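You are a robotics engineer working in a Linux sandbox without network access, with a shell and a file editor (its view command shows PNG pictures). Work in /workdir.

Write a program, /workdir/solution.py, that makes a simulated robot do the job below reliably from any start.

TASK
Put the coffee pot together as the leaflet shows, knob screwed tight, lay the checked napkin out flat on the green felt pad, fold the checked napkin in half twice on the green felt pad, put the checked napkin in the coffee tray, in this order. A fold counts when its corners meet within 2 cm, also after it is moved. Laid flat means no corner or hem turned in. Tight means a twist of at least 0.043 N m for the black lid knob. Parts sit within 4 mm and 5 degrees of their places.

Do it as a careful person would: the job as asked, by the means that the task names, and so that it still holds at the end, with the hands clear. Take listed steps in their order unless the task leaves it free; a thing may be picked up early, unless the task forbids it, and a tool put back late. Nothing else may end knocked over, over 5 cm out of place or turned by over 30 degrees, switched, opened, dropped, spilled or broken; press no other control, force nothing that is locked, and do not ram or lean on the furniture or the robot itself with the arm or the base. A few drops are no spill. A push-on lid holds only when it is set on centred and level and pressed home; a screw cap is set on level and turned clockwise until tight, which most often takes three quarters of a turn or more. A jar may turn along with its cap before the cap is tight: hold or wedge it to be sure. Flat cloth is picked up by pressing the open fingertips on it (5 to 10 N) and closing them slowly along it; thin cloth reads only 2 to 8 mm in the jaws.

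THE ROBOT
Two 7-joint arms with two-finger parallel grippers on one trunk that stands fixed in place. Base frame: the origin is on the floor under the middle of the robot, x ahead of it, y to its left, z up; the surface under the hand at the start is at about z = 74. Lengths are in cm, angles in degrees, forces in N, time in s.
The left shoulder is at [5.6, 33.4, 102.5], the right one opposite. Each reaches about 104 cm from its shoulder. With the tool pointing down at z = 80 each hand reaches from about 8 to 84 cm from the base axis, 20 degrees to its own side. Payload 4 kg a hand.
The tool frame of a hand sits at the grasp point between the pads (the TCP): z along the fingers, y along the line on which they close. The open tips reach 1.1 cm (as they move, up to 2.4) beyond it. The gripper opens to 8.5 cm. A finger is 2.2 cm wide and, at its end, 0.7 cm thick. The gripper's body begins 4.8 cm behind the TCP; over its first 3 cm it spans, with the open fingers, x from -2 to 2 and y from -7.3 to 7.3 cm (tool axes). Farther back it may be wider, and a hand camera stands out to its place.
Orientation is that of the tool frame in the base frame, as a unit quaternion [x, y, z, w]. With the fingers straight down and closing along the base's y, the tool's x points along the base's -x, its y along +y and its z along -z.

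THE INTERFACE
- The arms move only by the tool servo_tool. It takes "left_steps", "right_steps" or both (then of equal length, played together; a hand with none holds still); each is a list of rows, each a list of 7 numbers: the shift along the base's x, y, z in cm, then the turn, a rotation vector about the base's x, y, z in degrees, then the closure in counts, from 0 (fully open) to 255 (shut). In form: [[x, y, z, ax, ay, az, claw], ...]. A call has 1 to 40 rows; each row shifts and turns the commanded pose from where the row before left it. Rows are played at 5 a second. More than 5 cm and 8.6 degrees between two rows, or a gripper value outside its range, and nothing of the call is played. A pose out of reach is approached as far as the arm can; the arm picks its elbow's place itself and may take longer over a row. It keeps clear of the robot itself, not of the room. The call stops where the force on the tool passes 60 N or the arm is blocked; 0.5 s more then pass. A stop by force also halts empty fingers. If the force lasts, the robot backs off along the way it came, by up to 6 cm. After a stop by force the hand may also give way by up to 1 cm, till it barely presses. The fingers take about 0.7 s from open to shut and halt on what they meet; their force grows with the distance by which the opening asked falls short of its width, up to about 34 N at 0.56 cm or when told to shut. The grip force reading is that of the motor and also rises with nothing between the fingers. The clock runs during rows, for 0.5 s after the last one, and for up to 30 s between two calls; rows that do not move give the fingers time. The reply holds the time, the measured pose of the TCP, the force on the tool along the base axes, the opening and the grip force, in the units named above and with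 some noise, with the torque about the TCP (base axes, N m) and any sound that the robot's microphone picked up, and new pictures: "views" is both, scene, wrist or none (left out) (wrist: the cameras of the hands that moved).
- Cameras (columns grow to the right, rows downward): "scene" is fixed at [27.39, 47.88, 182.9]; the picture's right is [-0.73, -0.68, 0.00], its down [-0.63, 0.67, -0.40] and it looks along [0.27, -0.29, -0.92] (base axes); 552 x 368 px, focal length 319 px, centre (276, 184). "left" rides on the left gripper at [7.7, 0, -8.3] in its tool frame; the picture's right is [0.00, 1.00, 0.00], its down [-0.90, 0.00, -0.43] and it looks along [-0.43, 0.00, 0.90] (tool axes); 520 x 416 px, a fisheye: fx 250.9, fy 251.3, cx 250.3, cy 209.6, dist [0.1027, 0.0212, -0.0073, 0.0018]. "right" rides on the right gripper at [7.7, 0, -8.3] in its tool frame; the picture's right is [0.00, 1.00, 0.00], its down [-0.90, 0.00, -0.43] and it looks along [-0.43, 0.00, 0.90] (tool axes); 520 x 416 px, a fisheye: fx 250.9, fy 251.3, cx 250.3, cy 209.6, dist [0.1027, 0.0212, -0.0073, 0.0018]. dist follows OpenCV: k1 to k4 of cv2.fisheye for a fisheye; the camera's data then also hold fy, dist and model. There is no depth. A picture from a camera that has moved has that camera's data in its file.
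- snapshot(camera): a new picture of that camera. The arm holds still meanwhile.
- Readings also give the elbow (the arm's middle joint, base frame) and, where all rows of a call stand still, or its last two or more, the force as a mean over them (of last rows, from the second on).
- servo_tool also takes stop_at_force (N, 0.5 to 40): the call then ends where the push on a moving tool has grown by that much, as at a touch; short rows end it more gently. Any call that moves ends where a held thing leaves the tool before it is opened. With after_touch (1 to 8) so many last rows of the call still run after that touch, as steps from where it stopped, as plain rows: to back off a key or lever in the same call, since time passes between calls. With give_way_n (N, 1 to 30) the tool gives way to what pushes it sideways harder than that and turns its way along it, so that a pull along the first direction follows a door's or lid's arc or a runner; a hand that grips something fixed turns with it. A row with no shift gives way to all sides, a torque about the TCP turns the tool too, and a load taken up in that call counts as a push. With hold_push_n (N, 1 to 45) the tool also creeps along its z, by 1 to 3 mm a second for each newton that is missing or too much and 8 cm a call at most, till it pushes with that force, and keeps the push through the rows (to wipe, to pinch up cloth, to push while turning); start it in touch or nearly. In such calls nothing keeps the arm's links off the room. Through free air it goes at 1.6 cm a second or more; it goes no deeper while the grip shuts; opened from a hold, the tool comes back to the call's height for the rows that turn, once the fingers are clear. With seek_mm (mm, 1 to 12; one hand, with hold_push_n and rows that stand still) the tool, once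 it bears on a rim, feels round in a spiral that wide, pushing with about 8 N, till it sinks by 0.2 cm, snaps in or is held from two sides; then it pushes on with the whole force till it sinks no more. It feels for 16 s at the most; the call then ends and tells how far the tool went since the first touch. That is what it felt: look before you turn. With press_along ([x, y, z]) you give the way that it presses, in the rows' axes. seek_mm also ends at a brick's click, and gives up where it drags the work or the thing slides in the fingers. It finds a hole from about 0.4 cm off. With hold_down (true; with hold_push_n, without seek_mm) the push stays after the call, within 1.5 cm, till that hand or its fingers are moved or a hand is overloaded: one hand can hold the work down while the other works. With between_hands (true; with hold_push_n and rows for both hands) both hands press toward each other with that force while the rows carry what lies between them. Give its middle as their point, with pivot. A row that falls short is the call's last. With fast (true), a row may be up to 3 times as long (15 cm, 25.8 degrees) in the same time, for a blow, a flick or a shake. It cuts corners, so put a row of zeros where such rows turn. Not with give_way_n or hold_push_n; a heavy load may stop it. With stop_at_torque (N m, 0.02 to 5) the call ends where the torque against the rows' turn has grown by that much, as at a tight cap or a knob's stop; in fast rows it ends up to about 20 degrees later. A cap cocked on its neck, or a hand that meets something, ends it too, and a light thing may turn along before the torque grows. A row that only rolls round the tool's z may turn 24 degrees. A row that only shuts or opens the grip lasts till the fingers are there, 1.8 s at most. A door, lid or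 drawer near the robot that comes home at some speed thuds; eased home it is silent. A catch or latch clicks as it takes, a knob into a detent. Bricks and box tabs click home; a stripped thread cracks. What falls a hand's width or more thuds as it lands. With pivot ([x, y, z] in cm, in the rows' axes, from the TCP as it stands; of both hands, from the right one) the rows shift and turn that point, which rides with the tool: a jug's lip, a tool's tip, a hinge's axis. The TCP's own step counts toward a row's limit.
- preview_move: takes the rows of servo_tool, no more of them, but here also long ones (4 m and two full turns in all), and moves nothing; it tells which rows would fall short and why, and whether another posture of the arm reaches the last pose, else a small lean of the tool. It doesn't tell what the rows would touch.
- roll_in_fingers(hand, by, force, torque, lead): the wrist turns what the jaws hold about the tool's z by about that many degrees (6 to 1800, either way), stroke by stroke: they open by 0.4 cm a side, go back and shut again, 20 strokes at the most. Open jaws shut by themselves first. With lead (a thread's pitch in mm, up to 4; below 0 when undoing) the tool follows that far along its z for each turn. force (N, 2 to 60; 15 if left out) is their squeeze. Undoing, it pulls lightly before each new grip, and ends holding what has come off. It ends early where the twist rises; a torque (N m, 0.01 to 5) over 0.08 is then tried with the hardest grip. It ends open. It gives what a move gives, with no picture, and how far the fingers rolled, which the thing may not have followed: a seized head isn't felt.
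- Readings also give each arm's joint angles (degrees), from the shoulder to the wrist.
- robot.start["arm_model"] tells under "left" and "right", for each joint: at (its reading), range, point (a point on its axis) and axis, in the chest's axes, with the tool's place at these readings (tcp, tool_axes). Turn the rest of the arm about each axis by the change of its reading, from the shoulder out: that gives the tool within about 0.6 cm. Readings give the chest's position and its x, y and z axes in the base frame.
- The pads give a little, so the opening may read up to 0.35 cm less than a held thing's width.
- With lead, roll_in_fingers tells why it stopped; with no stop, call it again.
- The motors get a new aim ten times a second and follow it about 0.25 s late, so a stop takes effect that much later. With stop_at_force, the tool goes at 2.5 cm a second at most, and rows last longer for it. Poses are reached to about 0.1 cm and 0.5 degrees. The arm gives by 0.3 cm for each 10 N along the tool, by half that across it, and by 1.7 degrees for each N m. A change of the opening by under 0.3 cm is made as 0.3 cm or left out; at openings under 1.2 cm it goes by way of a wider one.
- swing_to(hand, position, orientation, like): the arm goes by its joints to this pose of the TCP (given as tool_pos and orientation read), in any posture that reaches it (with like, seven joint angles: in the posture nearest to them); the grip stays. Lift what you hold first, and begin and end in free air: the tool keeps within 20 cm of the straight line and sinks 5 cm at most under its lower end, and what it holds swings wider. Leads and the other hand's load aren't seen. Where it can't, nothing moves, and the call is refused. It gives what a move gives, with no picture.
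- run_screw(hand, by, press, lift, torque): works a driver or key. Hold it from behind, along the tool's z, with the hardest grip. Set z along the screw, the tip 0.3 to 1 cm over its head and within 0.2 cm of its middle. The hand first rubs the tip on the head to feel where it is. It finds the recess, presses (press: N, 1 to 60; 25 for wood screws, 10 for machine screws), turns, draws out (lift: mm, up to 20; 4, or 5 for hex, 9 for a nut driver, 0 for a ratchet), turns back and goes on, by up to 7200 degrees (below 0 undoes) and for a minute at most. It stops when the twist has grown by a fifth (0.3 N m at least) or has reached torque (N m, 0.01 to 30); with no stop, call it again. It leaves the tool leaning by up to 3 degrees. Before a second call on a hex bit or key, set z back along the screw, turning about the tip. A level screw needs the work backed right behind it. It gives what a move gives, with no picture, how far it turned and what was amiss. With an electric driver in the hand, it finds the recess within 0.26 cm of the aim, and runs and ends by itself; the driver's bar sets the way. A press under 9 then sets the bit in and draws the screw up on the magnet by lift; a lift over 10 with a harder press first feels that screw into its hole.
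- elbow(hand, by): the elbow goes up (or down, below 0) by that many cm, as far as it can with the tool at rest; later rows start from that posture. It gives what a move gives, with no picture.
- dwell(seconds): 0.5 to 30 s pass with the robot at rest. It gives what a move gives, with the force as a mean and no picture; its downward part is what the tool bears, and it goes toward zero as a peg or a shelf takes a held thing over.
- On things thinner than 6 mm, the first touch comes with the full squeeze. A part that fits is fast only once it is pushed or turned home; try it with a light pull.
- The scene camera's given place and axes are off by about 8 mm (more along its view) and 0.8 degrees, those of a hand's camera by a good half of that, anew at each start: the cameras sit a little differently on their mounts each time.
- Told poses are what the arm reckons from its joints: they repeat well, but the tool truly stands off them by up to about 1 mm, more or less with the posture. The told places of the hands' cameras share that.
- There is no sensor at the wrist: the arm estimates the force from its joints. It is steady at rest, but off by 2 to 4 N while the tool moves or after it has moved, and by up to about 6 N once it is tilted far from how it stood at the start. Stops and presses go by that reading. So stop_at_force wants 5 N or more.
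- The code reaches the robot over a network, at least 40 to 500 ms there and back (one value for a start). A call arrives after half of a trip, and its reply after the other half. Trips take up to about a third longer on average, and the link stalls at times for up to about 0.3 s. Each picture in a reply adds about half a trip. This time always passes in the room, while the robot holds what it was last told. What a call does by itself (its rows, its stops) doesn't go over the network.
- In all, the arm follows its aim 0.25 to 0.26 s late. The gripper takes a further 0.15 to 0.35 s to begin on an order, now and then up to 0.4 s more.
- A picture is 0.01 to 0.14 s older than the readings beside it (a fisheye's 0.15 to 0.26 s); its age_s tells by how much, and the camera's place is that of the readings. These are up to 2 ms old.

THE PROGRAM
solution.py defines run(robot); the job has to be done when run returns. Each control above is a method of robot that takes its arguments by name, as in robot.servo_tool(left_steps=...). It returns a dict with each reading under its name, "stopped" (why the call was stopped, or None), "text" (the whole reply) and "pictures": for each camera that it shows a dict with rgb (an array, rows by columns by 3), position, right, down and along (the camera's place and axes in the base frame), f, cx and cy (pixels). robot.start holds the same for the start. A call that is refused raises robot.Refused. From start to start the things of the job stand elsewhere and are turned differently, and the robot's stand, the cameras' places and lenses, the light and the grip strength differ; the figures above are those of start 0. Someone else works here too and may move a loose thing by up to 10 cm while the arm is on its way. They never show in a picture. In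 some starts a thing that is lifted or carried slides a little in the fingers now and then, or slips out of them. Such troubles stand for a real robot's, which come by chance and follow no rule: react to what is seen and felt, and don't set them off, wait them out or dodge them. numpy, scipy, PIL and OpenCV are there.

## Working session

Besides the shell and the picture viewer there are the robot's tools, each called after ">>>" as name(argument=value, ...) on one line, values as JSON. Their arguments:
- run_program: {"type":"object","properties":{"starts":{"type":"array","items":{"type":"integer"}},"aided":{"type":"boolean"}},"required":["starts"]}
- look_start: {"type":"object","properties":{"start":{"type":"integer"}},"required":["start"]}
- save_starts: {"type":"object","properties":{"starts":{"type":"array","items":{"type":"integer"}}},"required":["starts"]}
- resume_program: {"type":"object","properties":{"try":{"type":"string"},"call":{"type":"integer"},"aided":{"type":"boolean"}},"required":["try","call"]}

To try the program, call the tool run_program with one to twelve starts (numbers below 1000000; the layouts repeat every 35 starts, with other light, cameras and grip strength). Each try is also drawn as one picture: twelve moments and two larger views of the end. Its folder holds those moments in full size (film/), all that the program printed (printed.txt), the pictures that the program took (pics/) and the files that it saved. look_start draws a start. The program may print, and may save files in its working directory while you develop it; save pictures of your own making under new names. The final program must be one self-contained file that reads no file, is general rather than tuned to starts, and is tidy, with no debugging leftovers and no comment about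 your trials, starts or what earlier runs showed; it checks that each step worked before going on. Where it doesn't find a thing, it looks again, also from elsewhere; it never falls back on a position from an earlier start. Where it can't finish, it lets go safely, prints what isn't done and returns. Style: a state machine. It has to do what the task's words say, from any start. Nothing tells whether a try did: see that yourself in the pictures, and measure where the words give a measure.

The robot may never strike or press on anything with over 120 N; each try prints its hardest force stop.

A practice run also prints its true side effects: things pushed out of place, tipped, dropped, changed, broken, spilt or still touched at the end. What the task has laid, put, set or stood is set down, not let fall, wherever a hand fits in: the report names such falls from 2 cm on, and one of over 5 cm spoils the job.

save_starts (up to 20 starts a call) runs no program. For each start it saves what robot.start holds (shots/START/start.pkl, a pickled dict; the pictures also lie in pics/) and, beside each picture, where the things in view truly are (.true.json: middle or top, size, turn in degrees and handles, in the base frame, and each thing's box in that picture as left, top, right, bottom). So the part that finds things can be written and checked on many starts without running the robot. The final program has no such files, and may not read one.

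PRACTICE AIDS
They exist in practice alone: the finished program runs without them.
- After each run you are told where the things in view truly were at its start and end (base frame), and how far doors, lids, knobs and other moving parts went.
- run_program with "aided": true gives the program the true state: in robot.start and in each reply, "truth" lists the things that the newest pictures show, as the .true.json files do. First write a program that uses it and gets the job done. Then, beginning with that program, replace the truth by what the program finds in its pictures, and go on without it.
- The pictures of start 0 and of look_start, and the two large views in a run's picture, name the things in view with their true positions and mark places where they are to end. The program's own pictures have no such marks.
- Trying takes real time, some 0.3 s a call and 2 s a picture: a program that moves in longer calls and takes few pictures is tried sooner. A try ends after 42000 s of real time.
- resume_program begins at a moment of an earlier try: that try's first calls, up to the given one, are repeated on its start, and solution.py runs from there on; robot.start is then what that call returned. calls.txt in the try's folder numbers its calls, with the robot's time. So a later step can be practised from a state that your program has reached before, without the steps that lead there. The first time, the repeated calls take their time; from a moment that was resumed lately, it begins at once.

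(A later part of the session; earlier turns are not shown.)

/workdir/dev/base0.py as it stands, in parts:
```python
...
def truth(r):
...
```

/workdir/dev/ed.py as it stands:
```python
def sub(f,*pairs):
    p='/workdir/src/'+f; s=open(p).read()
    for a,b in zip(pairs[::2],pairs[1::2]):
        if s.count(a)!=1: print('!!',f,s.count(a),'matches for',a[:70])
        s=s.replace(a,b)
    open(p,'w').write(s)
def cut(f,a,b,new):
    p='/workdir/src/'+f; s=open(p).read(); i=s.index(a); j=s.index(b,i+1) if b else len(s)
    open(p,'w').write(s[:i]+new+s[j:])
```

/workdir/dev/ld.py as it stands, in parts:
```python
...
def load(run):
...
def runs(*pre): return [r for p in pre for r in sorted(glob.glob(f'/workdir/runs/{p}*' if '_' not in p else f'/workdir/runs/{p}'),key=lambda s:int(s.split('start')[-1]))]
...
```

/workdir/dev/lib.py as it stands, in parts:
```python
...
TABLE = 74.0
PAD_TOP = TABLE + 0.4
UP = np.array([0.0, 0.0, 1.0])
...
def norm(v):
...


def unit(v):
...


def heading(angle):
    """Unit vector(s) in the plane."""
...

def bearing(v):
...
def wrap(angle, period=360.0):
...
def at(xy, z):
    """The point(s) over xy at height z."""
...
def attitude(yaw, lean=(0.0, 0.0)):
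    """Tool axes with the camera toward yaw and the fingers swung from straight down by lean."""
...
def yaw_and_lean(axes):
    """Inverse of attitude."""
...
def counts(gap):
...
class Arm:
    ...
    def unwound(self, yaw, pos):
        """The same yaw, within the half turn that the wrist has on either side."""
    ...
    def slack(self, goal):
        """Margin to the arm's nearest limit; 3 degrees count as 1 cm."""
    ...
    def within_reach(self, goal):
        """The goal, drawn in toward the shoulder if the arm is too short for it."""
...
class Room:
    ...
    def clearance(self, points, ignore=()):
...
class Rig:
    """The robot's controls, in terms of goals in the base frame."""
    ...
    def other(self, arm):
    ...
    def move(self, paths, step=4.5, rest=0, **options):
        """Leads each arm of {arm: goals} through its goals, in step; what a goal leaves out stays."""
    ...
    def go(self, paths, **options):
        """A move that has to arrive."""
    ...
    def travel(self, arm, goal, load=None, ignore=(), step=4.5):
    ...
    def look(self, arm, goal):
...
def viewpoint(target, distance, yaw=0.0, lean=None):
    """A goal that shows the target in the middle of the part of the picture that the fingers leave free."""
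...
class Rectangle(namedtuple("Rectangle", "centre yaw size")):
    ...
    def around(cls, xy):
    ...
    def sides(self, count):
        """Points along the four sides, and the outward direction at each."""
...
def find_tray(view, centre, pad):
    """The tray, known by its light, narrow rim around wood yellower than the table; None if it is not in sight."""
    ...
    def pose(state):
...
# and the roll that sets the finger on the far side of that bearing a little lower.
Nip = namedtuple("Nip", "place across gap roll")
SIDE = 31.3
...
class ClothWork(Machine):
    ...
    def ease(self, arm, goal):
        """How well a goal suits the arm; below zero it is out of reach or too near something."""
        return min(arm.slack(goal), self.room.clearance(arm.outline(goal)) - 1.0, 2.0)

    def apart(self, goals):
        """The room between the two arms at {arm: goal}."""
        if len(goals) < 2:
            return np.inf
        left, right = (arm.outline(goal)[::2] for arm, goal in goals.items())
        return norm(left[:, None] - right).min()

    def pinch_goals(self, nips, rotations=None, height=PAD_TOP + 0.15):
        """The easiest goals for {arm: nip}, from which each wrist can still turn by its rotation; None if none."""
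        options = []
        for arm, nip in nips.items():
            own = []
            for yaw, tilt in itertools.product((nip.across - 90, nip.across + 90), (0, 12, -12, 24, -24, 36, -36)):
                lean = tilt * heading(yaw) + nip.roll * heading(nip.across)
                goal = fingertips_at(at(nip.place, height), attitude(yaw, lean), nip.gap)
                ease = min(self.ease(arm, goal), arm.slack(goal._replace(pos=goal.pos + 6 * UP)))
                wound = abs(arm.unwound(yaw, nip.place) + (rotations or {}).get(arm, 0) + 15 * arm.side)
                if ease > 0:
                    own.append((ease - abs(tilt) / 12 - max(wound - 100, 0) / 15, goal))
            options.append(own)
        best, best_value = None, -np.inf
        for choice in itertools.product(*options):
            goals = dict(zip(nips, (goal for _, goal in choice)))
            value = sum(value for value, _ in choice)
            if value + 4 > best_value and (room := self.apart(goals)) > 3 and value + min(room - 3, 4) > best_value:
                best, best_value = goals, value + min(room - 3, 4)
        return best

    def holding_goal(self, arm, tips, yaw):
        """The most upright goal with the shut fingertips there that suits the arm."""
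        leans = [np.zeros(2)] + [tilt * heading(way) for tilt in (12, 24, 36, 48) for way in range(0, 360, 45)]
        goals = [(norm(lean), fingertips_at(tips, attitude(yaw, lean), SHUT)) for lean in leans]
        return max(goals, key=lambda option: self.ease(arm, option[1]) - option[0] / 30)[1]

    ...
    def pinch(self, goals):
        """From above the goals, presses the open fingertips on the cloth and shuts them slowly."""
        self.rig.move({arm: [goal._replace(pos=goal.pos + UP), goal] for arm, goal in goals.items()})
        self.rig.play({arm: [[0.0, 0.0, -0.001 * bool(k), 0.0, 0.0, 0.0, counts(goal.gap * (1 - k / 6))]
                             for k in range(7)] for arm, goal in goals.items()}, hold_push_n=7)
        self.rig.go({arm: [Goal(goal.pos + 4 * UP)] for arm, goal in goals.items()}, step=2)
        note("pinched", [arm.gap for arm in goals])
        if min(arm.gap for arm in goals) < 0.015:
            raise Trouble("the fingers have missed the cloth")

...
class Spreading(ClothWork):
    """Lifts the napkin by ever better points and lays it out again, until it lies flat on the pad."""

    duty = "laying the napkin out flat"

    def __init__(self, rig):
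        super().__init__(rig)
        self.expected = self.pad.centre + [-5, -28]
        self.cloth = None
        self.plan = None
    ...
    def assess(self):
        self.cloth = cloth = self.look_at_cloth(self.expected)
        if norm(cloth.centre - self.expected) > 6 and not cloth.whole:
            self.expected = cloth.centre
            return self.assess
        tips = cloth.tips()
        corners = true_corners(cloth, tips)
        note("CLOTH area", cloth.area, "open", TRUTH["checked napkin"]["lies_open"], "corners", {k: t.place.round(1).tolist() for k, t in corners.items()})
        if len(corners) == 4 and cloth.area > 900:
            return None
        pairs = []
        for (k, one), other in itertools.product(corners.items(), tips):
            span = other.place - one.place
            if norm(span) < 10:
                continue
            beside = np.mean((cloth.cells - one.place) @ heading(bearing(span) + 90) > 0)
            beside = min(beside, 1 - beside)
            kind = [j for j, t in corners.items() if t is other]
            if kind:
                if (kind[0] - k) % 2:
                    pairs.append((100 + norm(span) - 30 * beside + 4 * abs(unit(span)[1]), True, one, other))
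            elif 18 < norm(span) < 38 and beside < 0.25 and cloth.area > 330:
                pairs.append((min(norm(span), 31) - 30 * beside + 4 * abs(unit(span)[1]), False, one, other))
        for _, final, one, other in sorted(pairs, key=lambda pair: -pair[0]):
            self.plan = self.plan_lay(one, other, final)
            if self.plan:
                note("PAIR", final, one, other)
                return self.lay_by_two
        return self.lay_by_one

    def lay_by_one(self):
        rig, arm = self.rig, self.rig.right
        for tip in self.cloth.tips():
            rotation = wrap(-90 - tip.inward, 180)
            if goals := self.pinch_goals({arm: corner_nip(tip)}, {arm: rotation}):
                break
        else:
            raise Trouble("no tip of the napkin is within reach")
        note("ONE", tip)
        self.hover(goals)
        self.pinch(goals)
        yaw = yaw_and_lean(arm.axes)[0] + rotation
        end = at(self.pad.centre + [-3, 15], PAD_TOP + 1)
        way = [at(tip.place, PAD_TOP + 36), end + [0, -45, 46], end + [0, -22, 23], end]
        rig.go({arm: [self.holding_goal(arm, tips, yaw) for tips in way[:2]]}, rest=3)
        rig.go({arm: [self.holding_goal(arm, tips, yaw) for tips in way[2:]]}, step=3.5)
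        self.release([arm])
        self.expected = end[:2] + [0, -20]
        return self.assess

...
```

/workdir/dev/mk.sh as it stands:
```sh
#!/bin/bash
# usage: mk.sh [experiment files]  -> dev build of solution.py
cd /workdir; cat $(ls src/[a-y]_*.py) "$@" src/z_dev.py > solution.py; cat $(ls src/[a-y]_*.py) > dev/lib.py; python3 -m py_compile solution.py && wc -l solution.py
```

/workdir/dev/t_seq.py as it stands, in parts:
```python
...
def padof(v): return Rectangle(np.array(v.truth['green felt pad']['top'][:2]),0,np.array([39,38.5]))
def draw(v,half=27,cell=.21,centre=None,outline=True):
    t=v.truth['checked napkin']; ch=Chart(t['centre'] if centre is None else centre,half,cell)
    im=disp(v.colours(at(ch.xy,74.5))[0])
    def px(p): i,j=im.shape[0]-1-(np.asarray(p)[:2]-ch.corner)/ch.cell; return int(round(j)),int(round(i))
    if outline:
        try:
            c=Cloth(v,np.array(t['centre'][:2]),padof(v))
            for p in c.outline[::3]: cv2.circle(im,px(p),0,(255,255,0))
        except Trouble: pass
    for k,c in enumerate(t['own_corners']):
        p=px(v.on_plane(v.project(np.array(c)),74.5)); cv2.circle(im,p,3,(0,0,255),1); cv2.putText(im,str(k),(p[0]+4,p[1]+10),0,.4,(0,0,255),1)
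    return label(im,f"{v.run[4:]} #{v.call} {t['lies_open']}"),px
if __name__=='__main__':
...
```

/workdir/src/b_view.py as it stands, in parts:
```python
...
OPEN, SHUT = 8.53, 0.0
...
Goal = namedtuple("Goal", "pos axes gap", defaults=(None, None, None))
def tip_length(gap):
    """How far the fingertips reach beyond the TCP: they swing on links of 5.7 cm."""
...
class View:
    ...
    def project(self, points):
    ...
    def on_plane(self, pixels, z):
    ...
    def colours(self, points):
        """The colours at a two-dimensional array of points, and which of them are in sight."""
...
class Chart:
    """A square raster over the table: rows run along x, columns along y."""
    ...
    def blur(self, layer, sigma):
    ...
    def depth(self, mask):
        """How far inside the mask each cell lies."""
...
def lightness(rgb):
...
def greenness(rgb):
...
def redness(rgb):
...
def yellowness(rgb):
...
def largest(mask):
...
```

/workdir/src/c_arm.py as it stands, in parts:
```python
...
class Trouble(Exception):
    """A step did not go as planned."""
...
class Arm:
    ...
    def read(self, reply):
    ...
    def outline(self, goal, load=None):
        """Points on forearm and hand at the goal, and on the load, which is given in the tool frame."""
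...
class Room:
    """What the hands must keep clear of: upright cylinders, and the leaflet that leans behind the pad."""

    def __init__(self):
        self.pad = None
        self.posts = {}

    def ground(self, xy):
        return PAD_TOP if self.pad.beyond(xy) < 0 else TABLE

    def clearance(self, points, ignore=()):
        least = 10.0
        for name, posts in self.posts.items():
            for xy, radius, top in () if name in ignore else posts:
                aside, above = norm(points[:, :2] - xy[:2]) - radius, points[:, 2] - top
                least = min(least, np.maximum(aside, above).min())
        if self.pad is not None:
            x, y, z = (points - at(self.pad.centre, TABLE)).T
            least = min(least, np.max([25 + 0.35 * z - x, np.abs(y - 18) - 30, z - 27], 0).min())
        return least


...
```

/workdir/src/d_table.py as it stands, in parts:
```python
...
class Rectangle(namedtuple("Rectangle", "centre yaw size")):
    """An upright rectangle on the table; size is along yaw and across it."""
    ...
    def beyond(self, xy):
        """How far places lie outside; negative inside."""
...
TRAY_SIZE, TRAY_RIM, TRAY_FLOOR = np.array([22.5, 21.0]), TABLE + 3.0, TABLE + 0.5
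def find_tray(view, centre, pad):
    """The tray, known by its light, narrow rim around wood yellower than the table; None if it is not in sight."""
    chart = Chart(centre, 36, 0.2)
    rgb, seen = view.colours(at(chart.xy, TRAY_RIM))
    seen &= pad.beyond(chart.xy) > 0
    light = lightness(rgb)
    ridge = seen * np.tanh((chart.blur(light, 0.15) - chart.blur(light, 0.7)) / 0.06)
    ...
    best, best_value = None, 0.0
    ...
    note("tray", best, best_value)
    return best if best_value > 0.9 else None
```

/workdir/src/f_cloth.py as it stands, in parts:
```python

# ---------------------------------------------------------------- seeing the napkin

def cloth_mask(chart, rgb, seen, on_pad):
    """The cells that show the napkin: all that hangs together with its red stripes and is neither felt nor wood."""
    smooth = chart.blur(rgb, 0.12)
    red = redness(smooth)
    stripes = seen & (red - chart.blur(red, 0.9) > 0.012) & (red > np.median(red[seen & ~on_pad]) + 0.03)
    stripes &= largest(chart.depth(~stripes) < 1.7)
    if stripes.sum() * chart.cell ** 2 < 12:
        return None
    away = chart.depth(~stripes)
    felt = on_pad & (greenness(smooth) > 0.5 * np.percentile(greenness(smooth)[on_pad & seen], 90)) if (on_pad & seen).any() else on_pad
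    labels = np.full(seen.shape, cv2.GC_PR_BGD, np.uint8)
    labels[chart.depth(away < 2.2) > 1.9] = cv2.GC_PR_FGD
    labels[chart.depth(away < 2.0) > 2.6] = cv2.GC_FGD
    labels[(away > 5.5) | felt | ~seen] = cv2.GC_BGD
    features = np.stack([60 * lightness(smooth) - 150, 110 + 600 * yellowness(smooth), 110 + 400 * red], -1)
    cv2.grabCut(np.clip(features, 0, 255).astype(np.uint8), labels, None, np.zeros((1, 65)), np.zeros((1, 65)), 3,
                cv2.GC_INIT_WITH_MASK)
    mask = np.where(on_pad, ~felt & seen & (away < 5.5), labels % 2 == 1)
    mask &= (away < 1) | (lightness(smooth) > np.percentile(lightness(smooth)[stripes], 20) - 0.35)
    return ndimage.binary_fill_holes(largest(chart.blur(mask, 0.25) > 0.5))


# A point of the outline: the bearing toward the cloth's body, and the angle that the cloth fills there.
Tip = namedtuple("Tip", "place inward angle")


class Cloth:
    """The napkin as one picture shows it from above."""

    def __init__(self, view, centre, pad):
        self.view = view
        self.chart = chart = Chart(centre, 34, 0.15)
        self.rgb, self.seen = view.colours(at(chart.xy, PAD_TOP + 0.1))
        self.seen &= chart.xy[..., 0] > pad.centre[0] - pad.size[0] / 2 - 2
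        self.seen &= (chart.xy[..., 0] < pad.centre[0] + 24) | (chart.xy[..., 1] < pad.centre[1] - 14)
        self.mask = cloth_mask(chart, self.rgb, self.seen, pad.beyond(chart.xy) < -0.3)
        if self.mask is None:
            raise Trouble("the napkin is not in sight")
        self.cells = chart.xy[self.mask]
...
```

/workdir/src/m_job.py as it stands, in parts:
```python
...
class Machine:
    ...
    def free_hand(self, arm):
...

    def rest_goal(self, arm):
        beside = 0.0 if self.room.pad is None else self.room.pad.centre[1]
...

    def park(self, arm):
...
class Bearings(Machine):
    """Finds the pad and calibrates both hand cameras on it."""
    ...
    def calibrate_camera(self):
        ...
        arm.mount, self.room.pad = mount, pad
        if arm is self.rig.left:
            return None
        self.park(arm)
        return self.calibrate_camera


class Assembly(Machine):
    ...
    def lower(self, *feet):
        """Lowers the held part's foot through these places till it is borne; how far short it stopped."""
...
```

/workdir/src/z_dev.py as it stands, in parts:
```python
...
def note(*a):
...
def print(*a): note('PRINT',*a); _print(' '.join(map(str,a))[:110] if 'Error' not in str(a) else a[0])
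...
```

```bash
cd /workdir; python3 - <<'E'
import sys; sys.path.insert(0,'dev')
from ed import *
sub('d_table.py','best_value > 0.9','best_value > 1.2')
sub('c_arm.py','''        self.pad = None
''','''        self.pad = self.tray = None
''','''        return least
''','''        if self.tray is not None:
            least = min(least, np.maximum(np.abs(self.tray.beyond(points) + 0.3) - 0.3, points[:, 2] - TRAY_RIM).min())
        return least
''','upright cylinders, and the leaflet that leans behind the pad','upright cylinders, the leaflet behind the pad and the tray\'s walls')
open('src/f_cloth.py','w').write('''

# ---------------------------------------------------------------- seeing the napkin

SIDE, CHECK, STRIPE = 31.2, 3.9, 1.1

# A point of the outline: the bearing from it into the cloth, how much it looks like a corner of the napkin
# (0 to 1), and how many of that corner's two hems are striped.
Tip = namedtuple("Tip", "place inward likeness stripes")


def cloth_mask(chart, rgb, seen, on_pad):
    """The cells that hang together with the napkin's red stripes and are neither felt nor wood; None if none."""
    rgb = chart.blur(rgb, 0.12)
    red, light = redness(rgb), lightness(rgb)
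    stripes = seen & (red - chart.blur(red, 0.9) > 0.012) & (red > np.median(red[seen & ~on_pad]) + 0.03)
    stripes &= largest(chart.depth(~stripes) < 1.7)
    if stripes.sum() * chart.cell ** 2 < 12:
        return None
    away = chart.depth(~stripes)
    felt = on_pad & (greenness(rgb) > 0.5 * np.percentile(np.r_[greenness(rgb)[on_pad & seen], 0.2], 90))
    labels = np.full(seen.shape, cv2.GC_PR_BGD, np.uint8)
    labels[chart.depth(away < 2.2) > 1.9] = cv2.GC_PR_FGD
    labels[chart.depth(away < 2.0) > 2.6] = cv2.GC_FGD
    labels[(away > 5.5) | felt | ~seen] = cv2.GC_BGD
    features = np.clip(np.stack([60 * light - 150, 110 + 600 * yellowness(rgb), 110 + 400 * red], -1), 0, 255)
    cv2.grabCut(features.astype(np.uint8), labels, None, None, None, 3, cv2.GC_INIT_WITH_MASK)
    on_wood = (labels % 2 == 1) & ((away < 1) | (light > np.percentile(light[stripes], 20) - 0.2))
    mask = np.where(on_pad, seen & ~felt & (away < 5.5), on_wood)
    return ndimage.binary_fill_holes(largest(chart.blur(mask, 0.22) > 0.5))


class Cloth:
    """The napkin as one picture shows it from above."""

    def __init__(self, view, centre, room):
        self.chart = chart = Chart(centre, 34, 0.15)
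        ground, pad = at(chart.xy, PAD_TOP + 0.1), room.pad
        rgb, seen = view.colours(ground)
        x, y = np.moveaxis(chart.xy - pad.centre, -1, 0)
        table = (x > -pad.size[0] / 2 - 2) & ((x < 24) | (y < -14))
        self.mask = cloth_mask(chart, rgb, seen & table & (np.abs(room.tray.beyond(chart.xy)) > 1.2), pad.beyond(chart.xy) < -0.3)
        if self.mask is None:
            raise Trouble("the napkin is not in sight")
        self.red = redness(rgb)
        self.cells = chart.xy[self.mask]
        self.area, self.centre = len(self.cells) * chart.cell ** 2, self.cells.mean(0)
        self.outline = chart.xy[self.mask & (chart.depth(self.mask) < 1.2 * chart.cell)]
        self.whole = chart.read(chart.depth(seen), self.outline).min() > 0.5

    def tips(self):
        """The points of the outline, sharpest first."""
        reach = 3.0
        disc = norm(Chart((0, 0), reach, self.chart.cell).xy) < reach
        angles = 360 * self.chart.read(cv2.filter2D(self.mask.astype(np.float32), -1, disc / disc.sum()), self.outline)
        tips = []
        while angles.min() < 155:
            place = self.outline[np.argmin(angles)]
            tips.append(self.match_corner(place, bearing(self.cells[norm(self.cells - place) < 5.5].mean(0) - place)))
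            angles[norm(self.outline - place) < 3.5] = 360
        return tips

    def match_corner(self, place, inward):
        """Lays the pattern of each of the napkin's corners, with its two hems, over this point of the outline."""
        cell, before, size, play = 0.25, 4, 42, 12
        along = (np.arange(size) - before + 0.5) * cell
        u, v = np.meshgrid(along, along, indexing="ij")
        body = (np.minimum(u, v) > 0.2) & (u + v > 3)
        hems = np.sign(np.minimum(u, v)) * (np.abs(np.abs(np.minimum(u, v)) - 0.65) < 0.35) * (u + v > 3)
        lines = [(along % CHECK < STRIPE) if striped else (along % CHECK > CHECK - STRIPE) for striped in (0, 1)]
        wide = (np.moveaxis(np.indices((size + play + 6,) * 2), 0, -1) - before - play + 0.5) * cell
        red = np.where(self.mask, np.clip(self.red, *np.percentile(self.red[self.mask], [20, 95])),
                       np.median(self.red[self.mask]))
        best = Tip(place, float(inward), 0.0, 0)
        for angle in inward + np.arange(-24, 25, 3):
            points = place + wide @ heading(np.array([angle - 45, angle + 45]))
            edges = cv2.matchTemplate(self.chart.read(self.mask, points), np.float32(hems / (hems > 0).sum()), cv2.TM_CCORR)
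            patch = self.chart.read(red, points)
            for first, second in itertools.product((0, 1), (0, 1)):
                pattern = np.float32(lines[first][:, None] + 1.0) * np.float32(lines[second] + 1.0)
                match = cv2.matchTemplate(patch, pattern, cv2.TM_CCOEFF_NORMED, mask=body.astype(np.uint8))
                likeness = float((np.nan_to_num(match, posinf=0) * np.maximum(edges, 0)).max())
                if likeness > best.likeness:
                    best = best._replace(likeness=likeness, stripes=first + second)
        return best
''')
E
dev/mk.sh; python3 - <<'E'
import re
s=open('/workdir/dev/t_seq.py').read()
s=s.replace("def draw(","""def roomof(v):
    r=Room(); r.pad=padof(v); t=v.truth['coffee tray']; r.tray=Rectangle(np.array(t.get('top',t.get('centre'))[:2]),t['yaw'],TRAY_SIZE); return r
def clothof(v): return Cloth(v,np.array(v.truth['checked napkin']['centre'][:2]),roomof(v))
def draw(""").replace("Cloth(v,np.array(t['centre'][:2]),padof(v))","clothof(v)")
open('/workdir/dev/t_seq.py','w').write(s)
E
cat > dev/t_corner.py <<'E'
from t_seq import *
import time
T=[];F=[];M=[];kind=[]; t0=time.time(); n=0
for r in runs(*sys.argv[1:]):
    for v in load(r):
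        if 'look_at_cloth' not in v.tag: continue
        c=clothof(v); C=np.array(v.truth['checked napkin']['own_corners']); C=v.on_plane(v.project(C),74.5)[:,:2]; n+=1
        for t in c.tips():
            d=norm(C-t.place); k=np.argmin(d)
            (T if d[k]<1.5 else M if d[k]<3.5 else F).append(t.likeness)
            if d[k]<1.5: kind.append((t.likeness,t.stripes==(2,1,0,1)[k]))
            if d[k]>3.5 and t.likeness>.55: print('FP',v.run,v.call,t.place,round(t.likeness,2),d[k].round(1))
b=np.arange(0,1.01,.1)
for a in (T,M,F,[l for l,ok in kind if not ok]): print(np.histogram(a,b)[0])
print((time.time()-t0)/n)
E
python3 dev/t_corner.py 023
```

```text
1431 solution.py
FP 023_start1 66 [68.9 27.2] 0.78 4.6
FP 023_start3 41 [68.55 -8.75] 0.59 7.4
FP 023_start5 30 [72.15 -5.25] 0.55 6.6
FP 023_start8 41 [67.2  -7.25] 0.61 5.8
FP 023_start17 69 [ 43.1  -14.15] 0.57 4.5
FP 023_start17 71 [ 43.25 -14.  ] 0.59 4.3
FP 023_start17 71 [56.75 10.9 ] 0.59 3.5
[ 0 30 15  6  4  2  7 13 25  0]
[ 8 11  8  2  5  5  5  5  6  0]
[ 4 51 41 19  5  8  1  1  0  0]
[ 0 17  9  5  2  0  0  1  0  0]
0.9871860394875208
```

```bash
cd /workdir; cat >> src/f_cloth.py <<'E'

    def quadrangle(self):
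        """Where the outline's four sides meet if they are drawn on straight, and how the outline departs from them."""
        box = Rectangle.around(self.outline)
        corners = box.place(box.size / 2 * np.array([[-1, -1], [1, -1], [1, 1], [-1, 1]]))
        for band in (3.5, 1.5, 0.8):
            corners = np.array([self.meeting_point(corners[k], corners[[k - 1, (k + 1) % 4]], band) for k in range(4)])
        hems = np.roll(corners, -1, 0) - corners
        offsets = self.outline[:, None] - corners
        off_hem = np.abs(np.einsum("nkd,kd->nk", offsets, heading(bearing(hems) + 90))).min(1)
        between = norm(offsets).min(1) > 4.5
        return Quadrangle(corners, norm(hems), norm(offsets).min(0), off_hem[between].max(initial=0))

    def meeting_point(self, corner, neighbours, band):
        normals, levels = [], []
        for span in neighbours - corner:
            axes = heading(bearing(span) + np.array([0, 90]))
            along, aside = ((self.outline - corner) @ axes.T).T
            near = (along > 0.11 * norm(span)) & (along < 5 + 0.3 * norm(span)) & (np.abs(aside) < band)
            if near.sum() < 12:
                return corner
            slope, offset = np.polyfit(along[near], aside[near], 1)
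            normals.append(axes[1] - slope * axes[0])
            levels.append(normals[-1] @ corner + offset)
        return np.linalg.lstsq(normals, levels)[0]
E
cat > src/n_cloth.py <<'E'


# A pinch of cloth: the middle between the fingertips, the bearing along which they close, their opening,
# and the roll that sets the finger behind that bearing a little lower.
Nip = namedtuple("Nip", "place across gap roll")


def fingertips_at(point, axes, gap):
    """The goal that has the middle between the fingertips over the point, and their edges at its height."""
    return Goal(point - tip_length(gap) * axes[:, 2] + np.abs(axes[2, :2]) @ [1.1, 0.5] * UP, axes, gap)


class ClothWork(Machine):
    """The moves that the machines which handle the napkin share."""

    def __init__(self, rig):
        super().__init__(rig)
        self.pad = rig.room.pad

    def ease(self, arm, goal):
        """How well a goal suits the arm; below zero it is out of reach or too near something."""
        return min(arm.slack(goal), self.room.clearance(arm.outline(goal)) - 1.0, 2.0)

    def apart(self, goals):
        """The room between the two arms at {arm: goal}."""
        if len(goals) < 2:
            return np.inf
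        left, right = (arm.outline(goal)[::2] for arm, goal in goals.items())
        return norm(left[:, None] - right).min()

    def pinch_goals(self, nips, rotations=None):
        """The easiest goals for {arm: nip}, from which each wrist can still turn by its rotation; None if none."""
        options = []
        for arm, nip in nips.items():
            own = []
            ground = min(self.room.ground(nip.place + out * heading(nip.across)) for out in (-2.5, 2.5))
            for yaw, tilt in itertools.product((nip.across - 90, nip.across + 90), (0, 12, -12, 24, -24, 36, -36)):
                lean = tilt * heading(yaw) + nip.roll * heading(nip.across)
                goal = fingertips_at(at(nip.place, ground + 0.12), attitude(yaw, lean), nip.gap)
                ease = min(self.ease(arm, goal), arm.slack(goal._replace(pos=goal.pos + 6 * UP)))
                wound = abs(arm.unwound(yaw, nip.place) + (rotations or {}).get(arm, 0) + 15 * arm.side)
                if ease > 0:
                    own.append((ease - abs(tilt) / 12 - max(wound - 100, 0) / 15, goal))
            options.append(own)
        best, best_value = None, -np.inf
        for choice in itertools.product(*options):
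            goals = dict(zip(nips, (goal for _, goal in choice)))
            value = sum(value for value, _ in choice)
            if value + 4 > best_value and (room := self.apart(goals)) > 3 and value + min(room - 3, 4) > best_value:
                best, best_value = goals, value + min(room - 3, 4)
        return best

    def holding_goal(self, arm, tips, yaw):
        """The most upright goal with the shut fingertips there that suits the arm."""
        leans = [np.zeros(2)] + [tilt * heading(way) for tilt in (12, 24, 36, 48) for way in range(0, 360, 45)]
        goals = [(norm(lean), fingertips_at(tips, attitude(yaw, lean), SHUT)) for lean in leans]
        return max(goals, key=lambda option: self.ease(arm, option[1]) - option[0] / 30)[1]

    def hover(self, goals):
        for arm in sorted(goals, key=lambda arm: norm(arm.pos[:2] - self.pad.centre)):
            self.rig.travel(arm, arm.within_reach(goals[arm]._replace(pos=goals[arm].pos + 6 * UP)))

    def pinch(self, goals):
        """From above the goals, presses the open fingertips on the cloth, shuts them slowly and lifts a little."""
        self.rig.move({arm: [goal._replace(pos=goal.pos + UP), goal] for arm, goal in goals.items()})
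        self.rig.play({arm: [[0.0, 0.0, -0.001 * bool(k), 0.0, 0.0, 0.0, counts(goal.gap * (1 - k / 6))]
                             for k in range(7)] for arm, goal in goals.items()}, hold_push_n=7)
        self.rig.go({arm: [Goal(goal.pos + 3 * UP)] for arm, goal in goals.items()}, step=2)
        note("pinched", [arm.gap for arm in goals])
        if not all(0.015 < arm.gap < 1.5 for arm in goals):
            raise Trouble("the fingers have missed the cloth")

    def release(self, arms):
        self.rig.play({arm: [[0.0, 0.0, 0.01, 0.0, 0.0, 0.0, counts(3.5)]] * 4 for arm in arms})
        self.rig.move({arm: [arm.within_reach(arm.goal._replace(pos=arm.pos + 7 * UP))] for arm in arms}, step=3)

    def look_at_cloth(self, centre):
        self.park(self.rig.left)
        view = self.rig.look(self.rig.right, viewpoint(at(centre, PAD_TOP), 41, 0, (6, 0)))
        return Cloth(view, centre, self.room)

    def stroke(self, lines, height):
        """Draws the shut fingertips along {arm: (start, end)}, that high over the pad."""
        paths = {}
        for arm, (start, end) in lines.items():
            last = self.holding_goal(arm, at(end, PAD_TOP + height), wrap(bearing(end - start) + 90, 180))
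            back = at(start - end, 0)
            paths[arm] = [last._replace(pos=last.pos + shift) for shift in (back + UP, back, 0, 3 * UP)]
        self.hover({arm: path[1] for arm, path in paths.items()})
        self.rig.move(paths, step=1.5)

    def recover(self):
        for arm in self.rig.arms:
            self.free_hand(arm)
        for arm in self.rig.arms:
            self.park(arm)
        return self.begin


class Spreading(ClothWork):
    """Lifts the napkin by ever better points and lays it out again, until it lies flat on the pad."""

    duty = "laying the napkin out flat on the pad"
    patience = 24

    def __init__(self, rig):
        super().__init__(rig)
        self.expected = self.pad.centre + [-5, -28]
        self.cloth = self.shape = self.plan = None
        self.misses = self.ironed = 0
        self.areas = []
        self.chance = np.random.default_rng(0)

    def nip_at(self, tip):
        """A pinch of the very tip; after a miss, of a little more."""
        return Nip(tip.place + (1.8 + 0.7 * (self.misses % 4)) * heading(tip.inward), tip.inward, 4.2, 3.0)

    def worth(self, one, other):
        """How good two tips are to lift the napkin by: best are the two ends of one hem."""
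        span = other.place - one.place
        beside = np.mean((self.cloth.cells - one.place) @ heading(bearing(span) + 90) > 0)
        beside = min(beside, 1 - beside)
        if not 17 < norm(span) < 38 or beside > 0.3:
            return -np.inf
        corners = np.clip((np.array([one.likeness, other.likeness]) - 0.3) / 0.45, 0, 1)
        one_hem = corners.min() * (abs(one.stripes - other.stripes) == 1)
        return (corners.sum() + 0.5 * one_hem - 1.5 * beside + min(norm(span), 30) / 30 + 0.3 * abs(unit(span)[1])
                - (one.place[0] + other.place[0]) / 400 + 0.2 * self.misses * self.chance.normal())

    def plan_lay(self, one, other):
        """The pinches of two tips, the turn that brings them abreast, and the way along x to lay the napkin."""
        right, left = sorted((one, other), key=lambda tip: tip.place[1])
        swing = 90 - bearing(left.place - right.place)
        nips = {self.rig.left: self.nip_at(left), self.rig.right: self.nip_at(right)}
        goals = self.pinch_goals(nips, dict.fromkeys(nips, swing))
        way = -1 if (self.cloth.centre - right.place) @ heading(-swing) > 0 else 1
        return goals and (goals, swing, way)

    # The states.

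    def begin(self):
        return self.assess

    def assess(self):
        self.cloth = cloth = self.look_at_cloth(self.expected)
        astray = norm(cloth.centre - self.expected)
        self.expected = cloth.centre
        if astray > (15 if cloth.whole else 4):
            return self.assess
        self.shape = shape = cloth.quadrangle()
        note("CLOTH area", cloth.area, "open", TRUTH.get("checked napkin", {}).get("lies_open"), shape.hems, shape.missing, shape.waviness, TRUTH.get("checked napkin", {}).get("own_corners"))
        if np.abs(shape.hems - SIDE).max() < 1.5 and shape.waviness < 1.6 and shape.missing.max() < 3.5:
            if self.pad.beyond(shape.corners).max() > -1.3 or abs(shape.yaw) > 5:
                return self.square_up
            if self.ironed and shape.missing.max() < 0.9 and shape.waviness < 1.0:
                return None
            if self.ironed < 2:
                return self.iron
        self.ironed = 0
        self.areas.append(cloth.area)
        stuck = len(self.areas) > 2 and max(self.areas[-2:]) < min(self.areas[-3] + 40, 0.7 * SIDE ** 2)
        if cloth.area > 0.31 * SIDE ** 2 and not stuck:
            pairs = [(self.worth(*pair), pair) for pair in itertools.combinations(cloth.tips(), 2)]
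            for worth, pair in sorted(pairs, key=lambda option: -option[0]):
                self.plan = np.isfinite(worth) and self.plan_lay(*pair)
                if self.plan:
                    note("PAIR", min(t.likeness for t in pair) > .55, *pair)
                    return self.lay_by_two
        self.areas.clear()
        return self.lay_by_one

    def lay_by_one(self):
        """Hangs the napkin from one tip, which undoes its tangles, and draws it out along the pad."""
        rig, arm = self.rig, self.rig.right
        for tip in sorted(self.cloth.tips(), key=lambda tip: -max(tip.likeness, 0.5) + (self.misses > 1) * self.chance.normal()):
            rotation = wrap(-90 - tip.inward, 180)
            if goals := self.pinch_goals({arm: self.nip_at(tip)}, {arm: rotation}):
                break
        else:
            raise Trouble("no tip of the napkin is within reach")
        note("ONE", tip)
        self.misses += 1
        self.hover(goals)
        self.pinch(goals)
        yaw = yaw_and_lean(arm.axes)[0] + rotation
        end = at(self.pad.centre + [-3, 14], PAD_TOP + 1)
        way = [at(tip.place, PAD_TOP + 36), end + [0, -45, 46], end + [0, -22, 23], end]
        rig.go({arm: [self.holding_goal(arm, tips, yaw) for tips in way[:2]]}, rest=3)
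        rig.go({arm: [self.holding_goal(arm, tips, yaw) for tips in way[2:]]}, step=3.5)
        self.release([arm])
        self.expected, self.misses = end[:2] + [0, -18], 0
        return self.assess

    def lay_by_two(self):
        """Hangs the napkin from two tips, pulls it taut, and lays it down hem first with the same face up."""
        def abreast(*stations):
            return {arm: [self.holding_goal(arm, at(self.pad.centre + [x, arm.side * width / 2 - 0.7], PAD_TOP + z), yaws[arm])
                          for x, z in stations] for arm in goals}

        def reached():
            return norm(np.subtract(*(arm.pos + tip_length(SHUT) * arm.axes[:, 2] for arm in goals)))

        rig, (goals, swing, way) = self.rig, self.plan
        self.misses += 1
        self.hover(goals)
        self.pinch(goals)
        self.expected = self.pad.centre
        yaws = {arm: arm.unwound(yaw_and_lean(arm.axes)[0], arm.pos) for arm in goals}
        middle = (rig.left.pos + rig.right.pos) / 2
        width = max(reached() - 2, 15)
        rig.go({arm: [self.holding_goal(arm, at(0.95 * arm.pos + 0.05 * middle, PAD_TOP + 16), yaws[arm])] for arm in goals})
        yaws = {arm: np.clip(yaw + swing + 15 * arm.side, -135, 135) - 15 * arm.side for arm, yaw in yaws.items()}
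        rig.go(abreast((-12 if way > 0 else 0, 36)), rest=2)
        rig.move({rig.right: [Goal(rig.right.pos + [0, width - 42, 0])]}, step=0.4, stop_at_force=7)
        width = reached() - 0.6
        note("STRETCH", width + 0.6, rig.left.force, rig.right.force)
        end = 13.5 * way
        rig.go(abreast((end - 32 * way, 34)), rest=4)
        rig.go(abreast((end - 16 * way, 17), (end, 1)), step=3)
        self.release(goals)
        self.misses = 0
        return self.assess

    def square_up(self):
        """Presses lightly with both hands, and so slides the napkin straight and to the middle of the pad."""
        rig, shape = self.rig, self.shape
        paths = {}
        for arm in rig.arms:
            poses = np.linspace([*shape.centre, shape.yaw], [*self.pad.centre + [0, -1], self.pad.yaw], 4)
            paths[arm] = [fingertips_at(at(pose[:2] + 10 * arm.side * heading(pose[2] + 90), PAD_TOP + 0.15),
                                        attitude(pose[2]), SHUT) for pose in poses]
        self.hover({arm: path[0] for arm, path in paths.items()})
        rig.move({arm: [Goal(path[0].pos + UP), path[0]] for arm, path in paths.items()})
        rig.move({arm: [path[0]] * 3 + path for arm, path in paths.items()}, step=0.8, hold_push_n=3)
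        rig.move({arm: [Goal(arm.pos + 5 * UP)] for arm in paths})
        self.expected = self.pad.centre
        return self.assess

    def iron(self):
        """Strokes each corner out toward its tip."""
        corners, centre = self.shape.corners, self.shape.centre
        for pair in ((3, 0), (2, 1)):
            self.stroke({arm: (corner + 7 * unit(centre - corner), corner - 1.0 * unit(centre - corner))
                         for arm, corner in zip(self.rig.arms, corners[list(pair)])}, 0.4)
        self.ironed += 1
        return self.assess
E
python3 - <<'E'
import sys; sys.path.insert(0,'dev')
from ed import *
sub('f_cloth.py','''def cloth_mask''','''class Quadrangle(namedtuple("Quadrangle", "corners hems missing waviness")):
    """Corners, anticlockwise from the near right one; side lengths; how much of each corner's tip is not
    seen; and how far the outline strays from the sides."""

    @property
    def centre(self):
        return self.corners.mean(0)

    @property
    def yaw(self):
        return float(wrap(bearing(np.roll(self.corners, -1, 0) - self.corners), 90).mean())


def cloth_mask''')
sub('m_job.py','''        if arm is self.rig.left:
            return None
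        self.park(arm)
        return self.calibrate_camera
''','''        return self.seek_tray if arm is self.rig.right else None

    def seek_tray(self):
        if not self.sight_tray(self.room.pad.centre + [22, -32] + self.search_shift("seek_tray")):
            return self.seek_tray
        self.park(self.rig.right)
        return self.calibrate_camera
''','''    def rest_goal(self''','''    def search_shift(self, state):
        """Nothing at first; then ever other and wider steps aside, for a state that looks for something."""
        return 4 * min(self.visits[state] - 1, 3) * heading(130 * self.visits[state])

    def sight_tray(self, near):
        arm = self.rig.right
        view = self.rig.look(arm, viewpoint(at(near, TABLE), 40, 0, (30, 0)))
        tray = find_tray(view, near, self.room.pad)
        self.room.tray = tray or self.room.tray
        return tray

    def rest_goal(self''')
E
cat > dev/x_cloth.py <<'E'


def fake_pot(rig):
    t=TRUTH['blue enamel pot']; c=np.array(t['centre'][:2])
    rig.room.posts['pot']=[(c,5.5,86.),(c,4.6,94),(c,1.5,97)]+[(c+o*heading(t['yaw']),1.5,86.) for o in(-8.7,-6.5,6.5,8.7)]
def run(robot):
    rig=Rig(robot); Bearings(rig).run(); fake_pot(rig); keep(rig)
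    Spreading.patience=10
    print('spread',Spreading(rig).run())
E
cat >> src/z_dev.py <<'E'
def keep(rig): note('KEEP',repr(dict(pad=[np.array(a).tolist() for a in rig.room.pad],tray=[np.array(a).tolist() for a in rig.room.tray],mounts=[a.mount.tolist() for a in rig.arms],posts={k:[(np.array(p[0]).tolist(),float(p[1]),float(p[2])) for p in v] for k,v in rig.room.posts.items()})))
E
dev/mk.sh dev/x_cloth.py; cat > dev/t_quad.py <<'E'
from t_seq import *
for r in runs(*sys.argv[1:]):
    for v in load(r):
        if 'look_at_cloth' in v.tag and v.truth['checked napkin']['lies_open']>.8:
            c=clothof(v); q=c.quadrangle(); print(v.run,v.call,v.truth['checked napkin']['lies_open'],round(c.area),q.hems,q.missing,round(q.waviness,2),round(q.yaw,1))
E
python3 dev/t_quad.py 023
```

```text
1544 solution.py
023_start1 66 0.86 865 [28.99 29.59 26.25 31.08] [2.65 0.38 0.2  0.75] 0.99 -0.2
023_start1 81 0.98 983 [31.56 30.56 31.58 31.59] [2.42 0.06 0.29 1.41] 0.62 -1.7
023_start1 96 0.93 941 [29.89 31.49 30.41 31.5 ] [0.66 0.93 1.28 1.23] 0.5 3.6
023_start3 56 0.95 969 [28.99 31.98 31.99 30.5 ] [0.48 0.41 0.12 1.39] 0.41 -1.3
023_start5 76 0.93 941 [31.6  31.04 30.17 30.89] [2.67 0.93 0.85 1.13] 0.54 1.8
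023_start5 91 0.96 969 [31.14 31.5  31.07 30.99] [1.16 0.71 1.5  0.27] 0.51 4.9
023_start7 63 0.82 852 [24.83 29.75 24.93 29.21] [0.26 0.15 0.46 0.2 ] 3.23 -11.4
023_start7 78 0.91 946 [29.99 30.17 30.   30.63] [2.55 0.02 1.27 0.59] 1.58 -1.7
023_start8 56 0.84 879 [26.64 32.48 24.76 30.28] [0.12 2.64 0.91 0.32] 2.26 -7.7
023_start8 71 0.95 984 [31.26 31.02 31.38 30.79] [1.22 0.24 1.27 0.26] 0.74 5.5
023_start8 85 0.81 805 [25.83 29.09 23.69 31.24] [1.37 1.45 0.57 0.48] 2.83 -2.4
```

```bash
cd /workdir; python3 - <<'E'
import sys; sys.path.insert(0,'dev')
from ed import *
sub('n_cloth.py','viewpoint(at(centre, PAD_TOP), 41, 0, (6, 0))','viewpoint(at(centre - [4.4, 0], PAD_TOP), 42, 0, (8, 0))')
E
dev/mk.sh dev/x_cloth.py
```

```text
1544 solution.py
```

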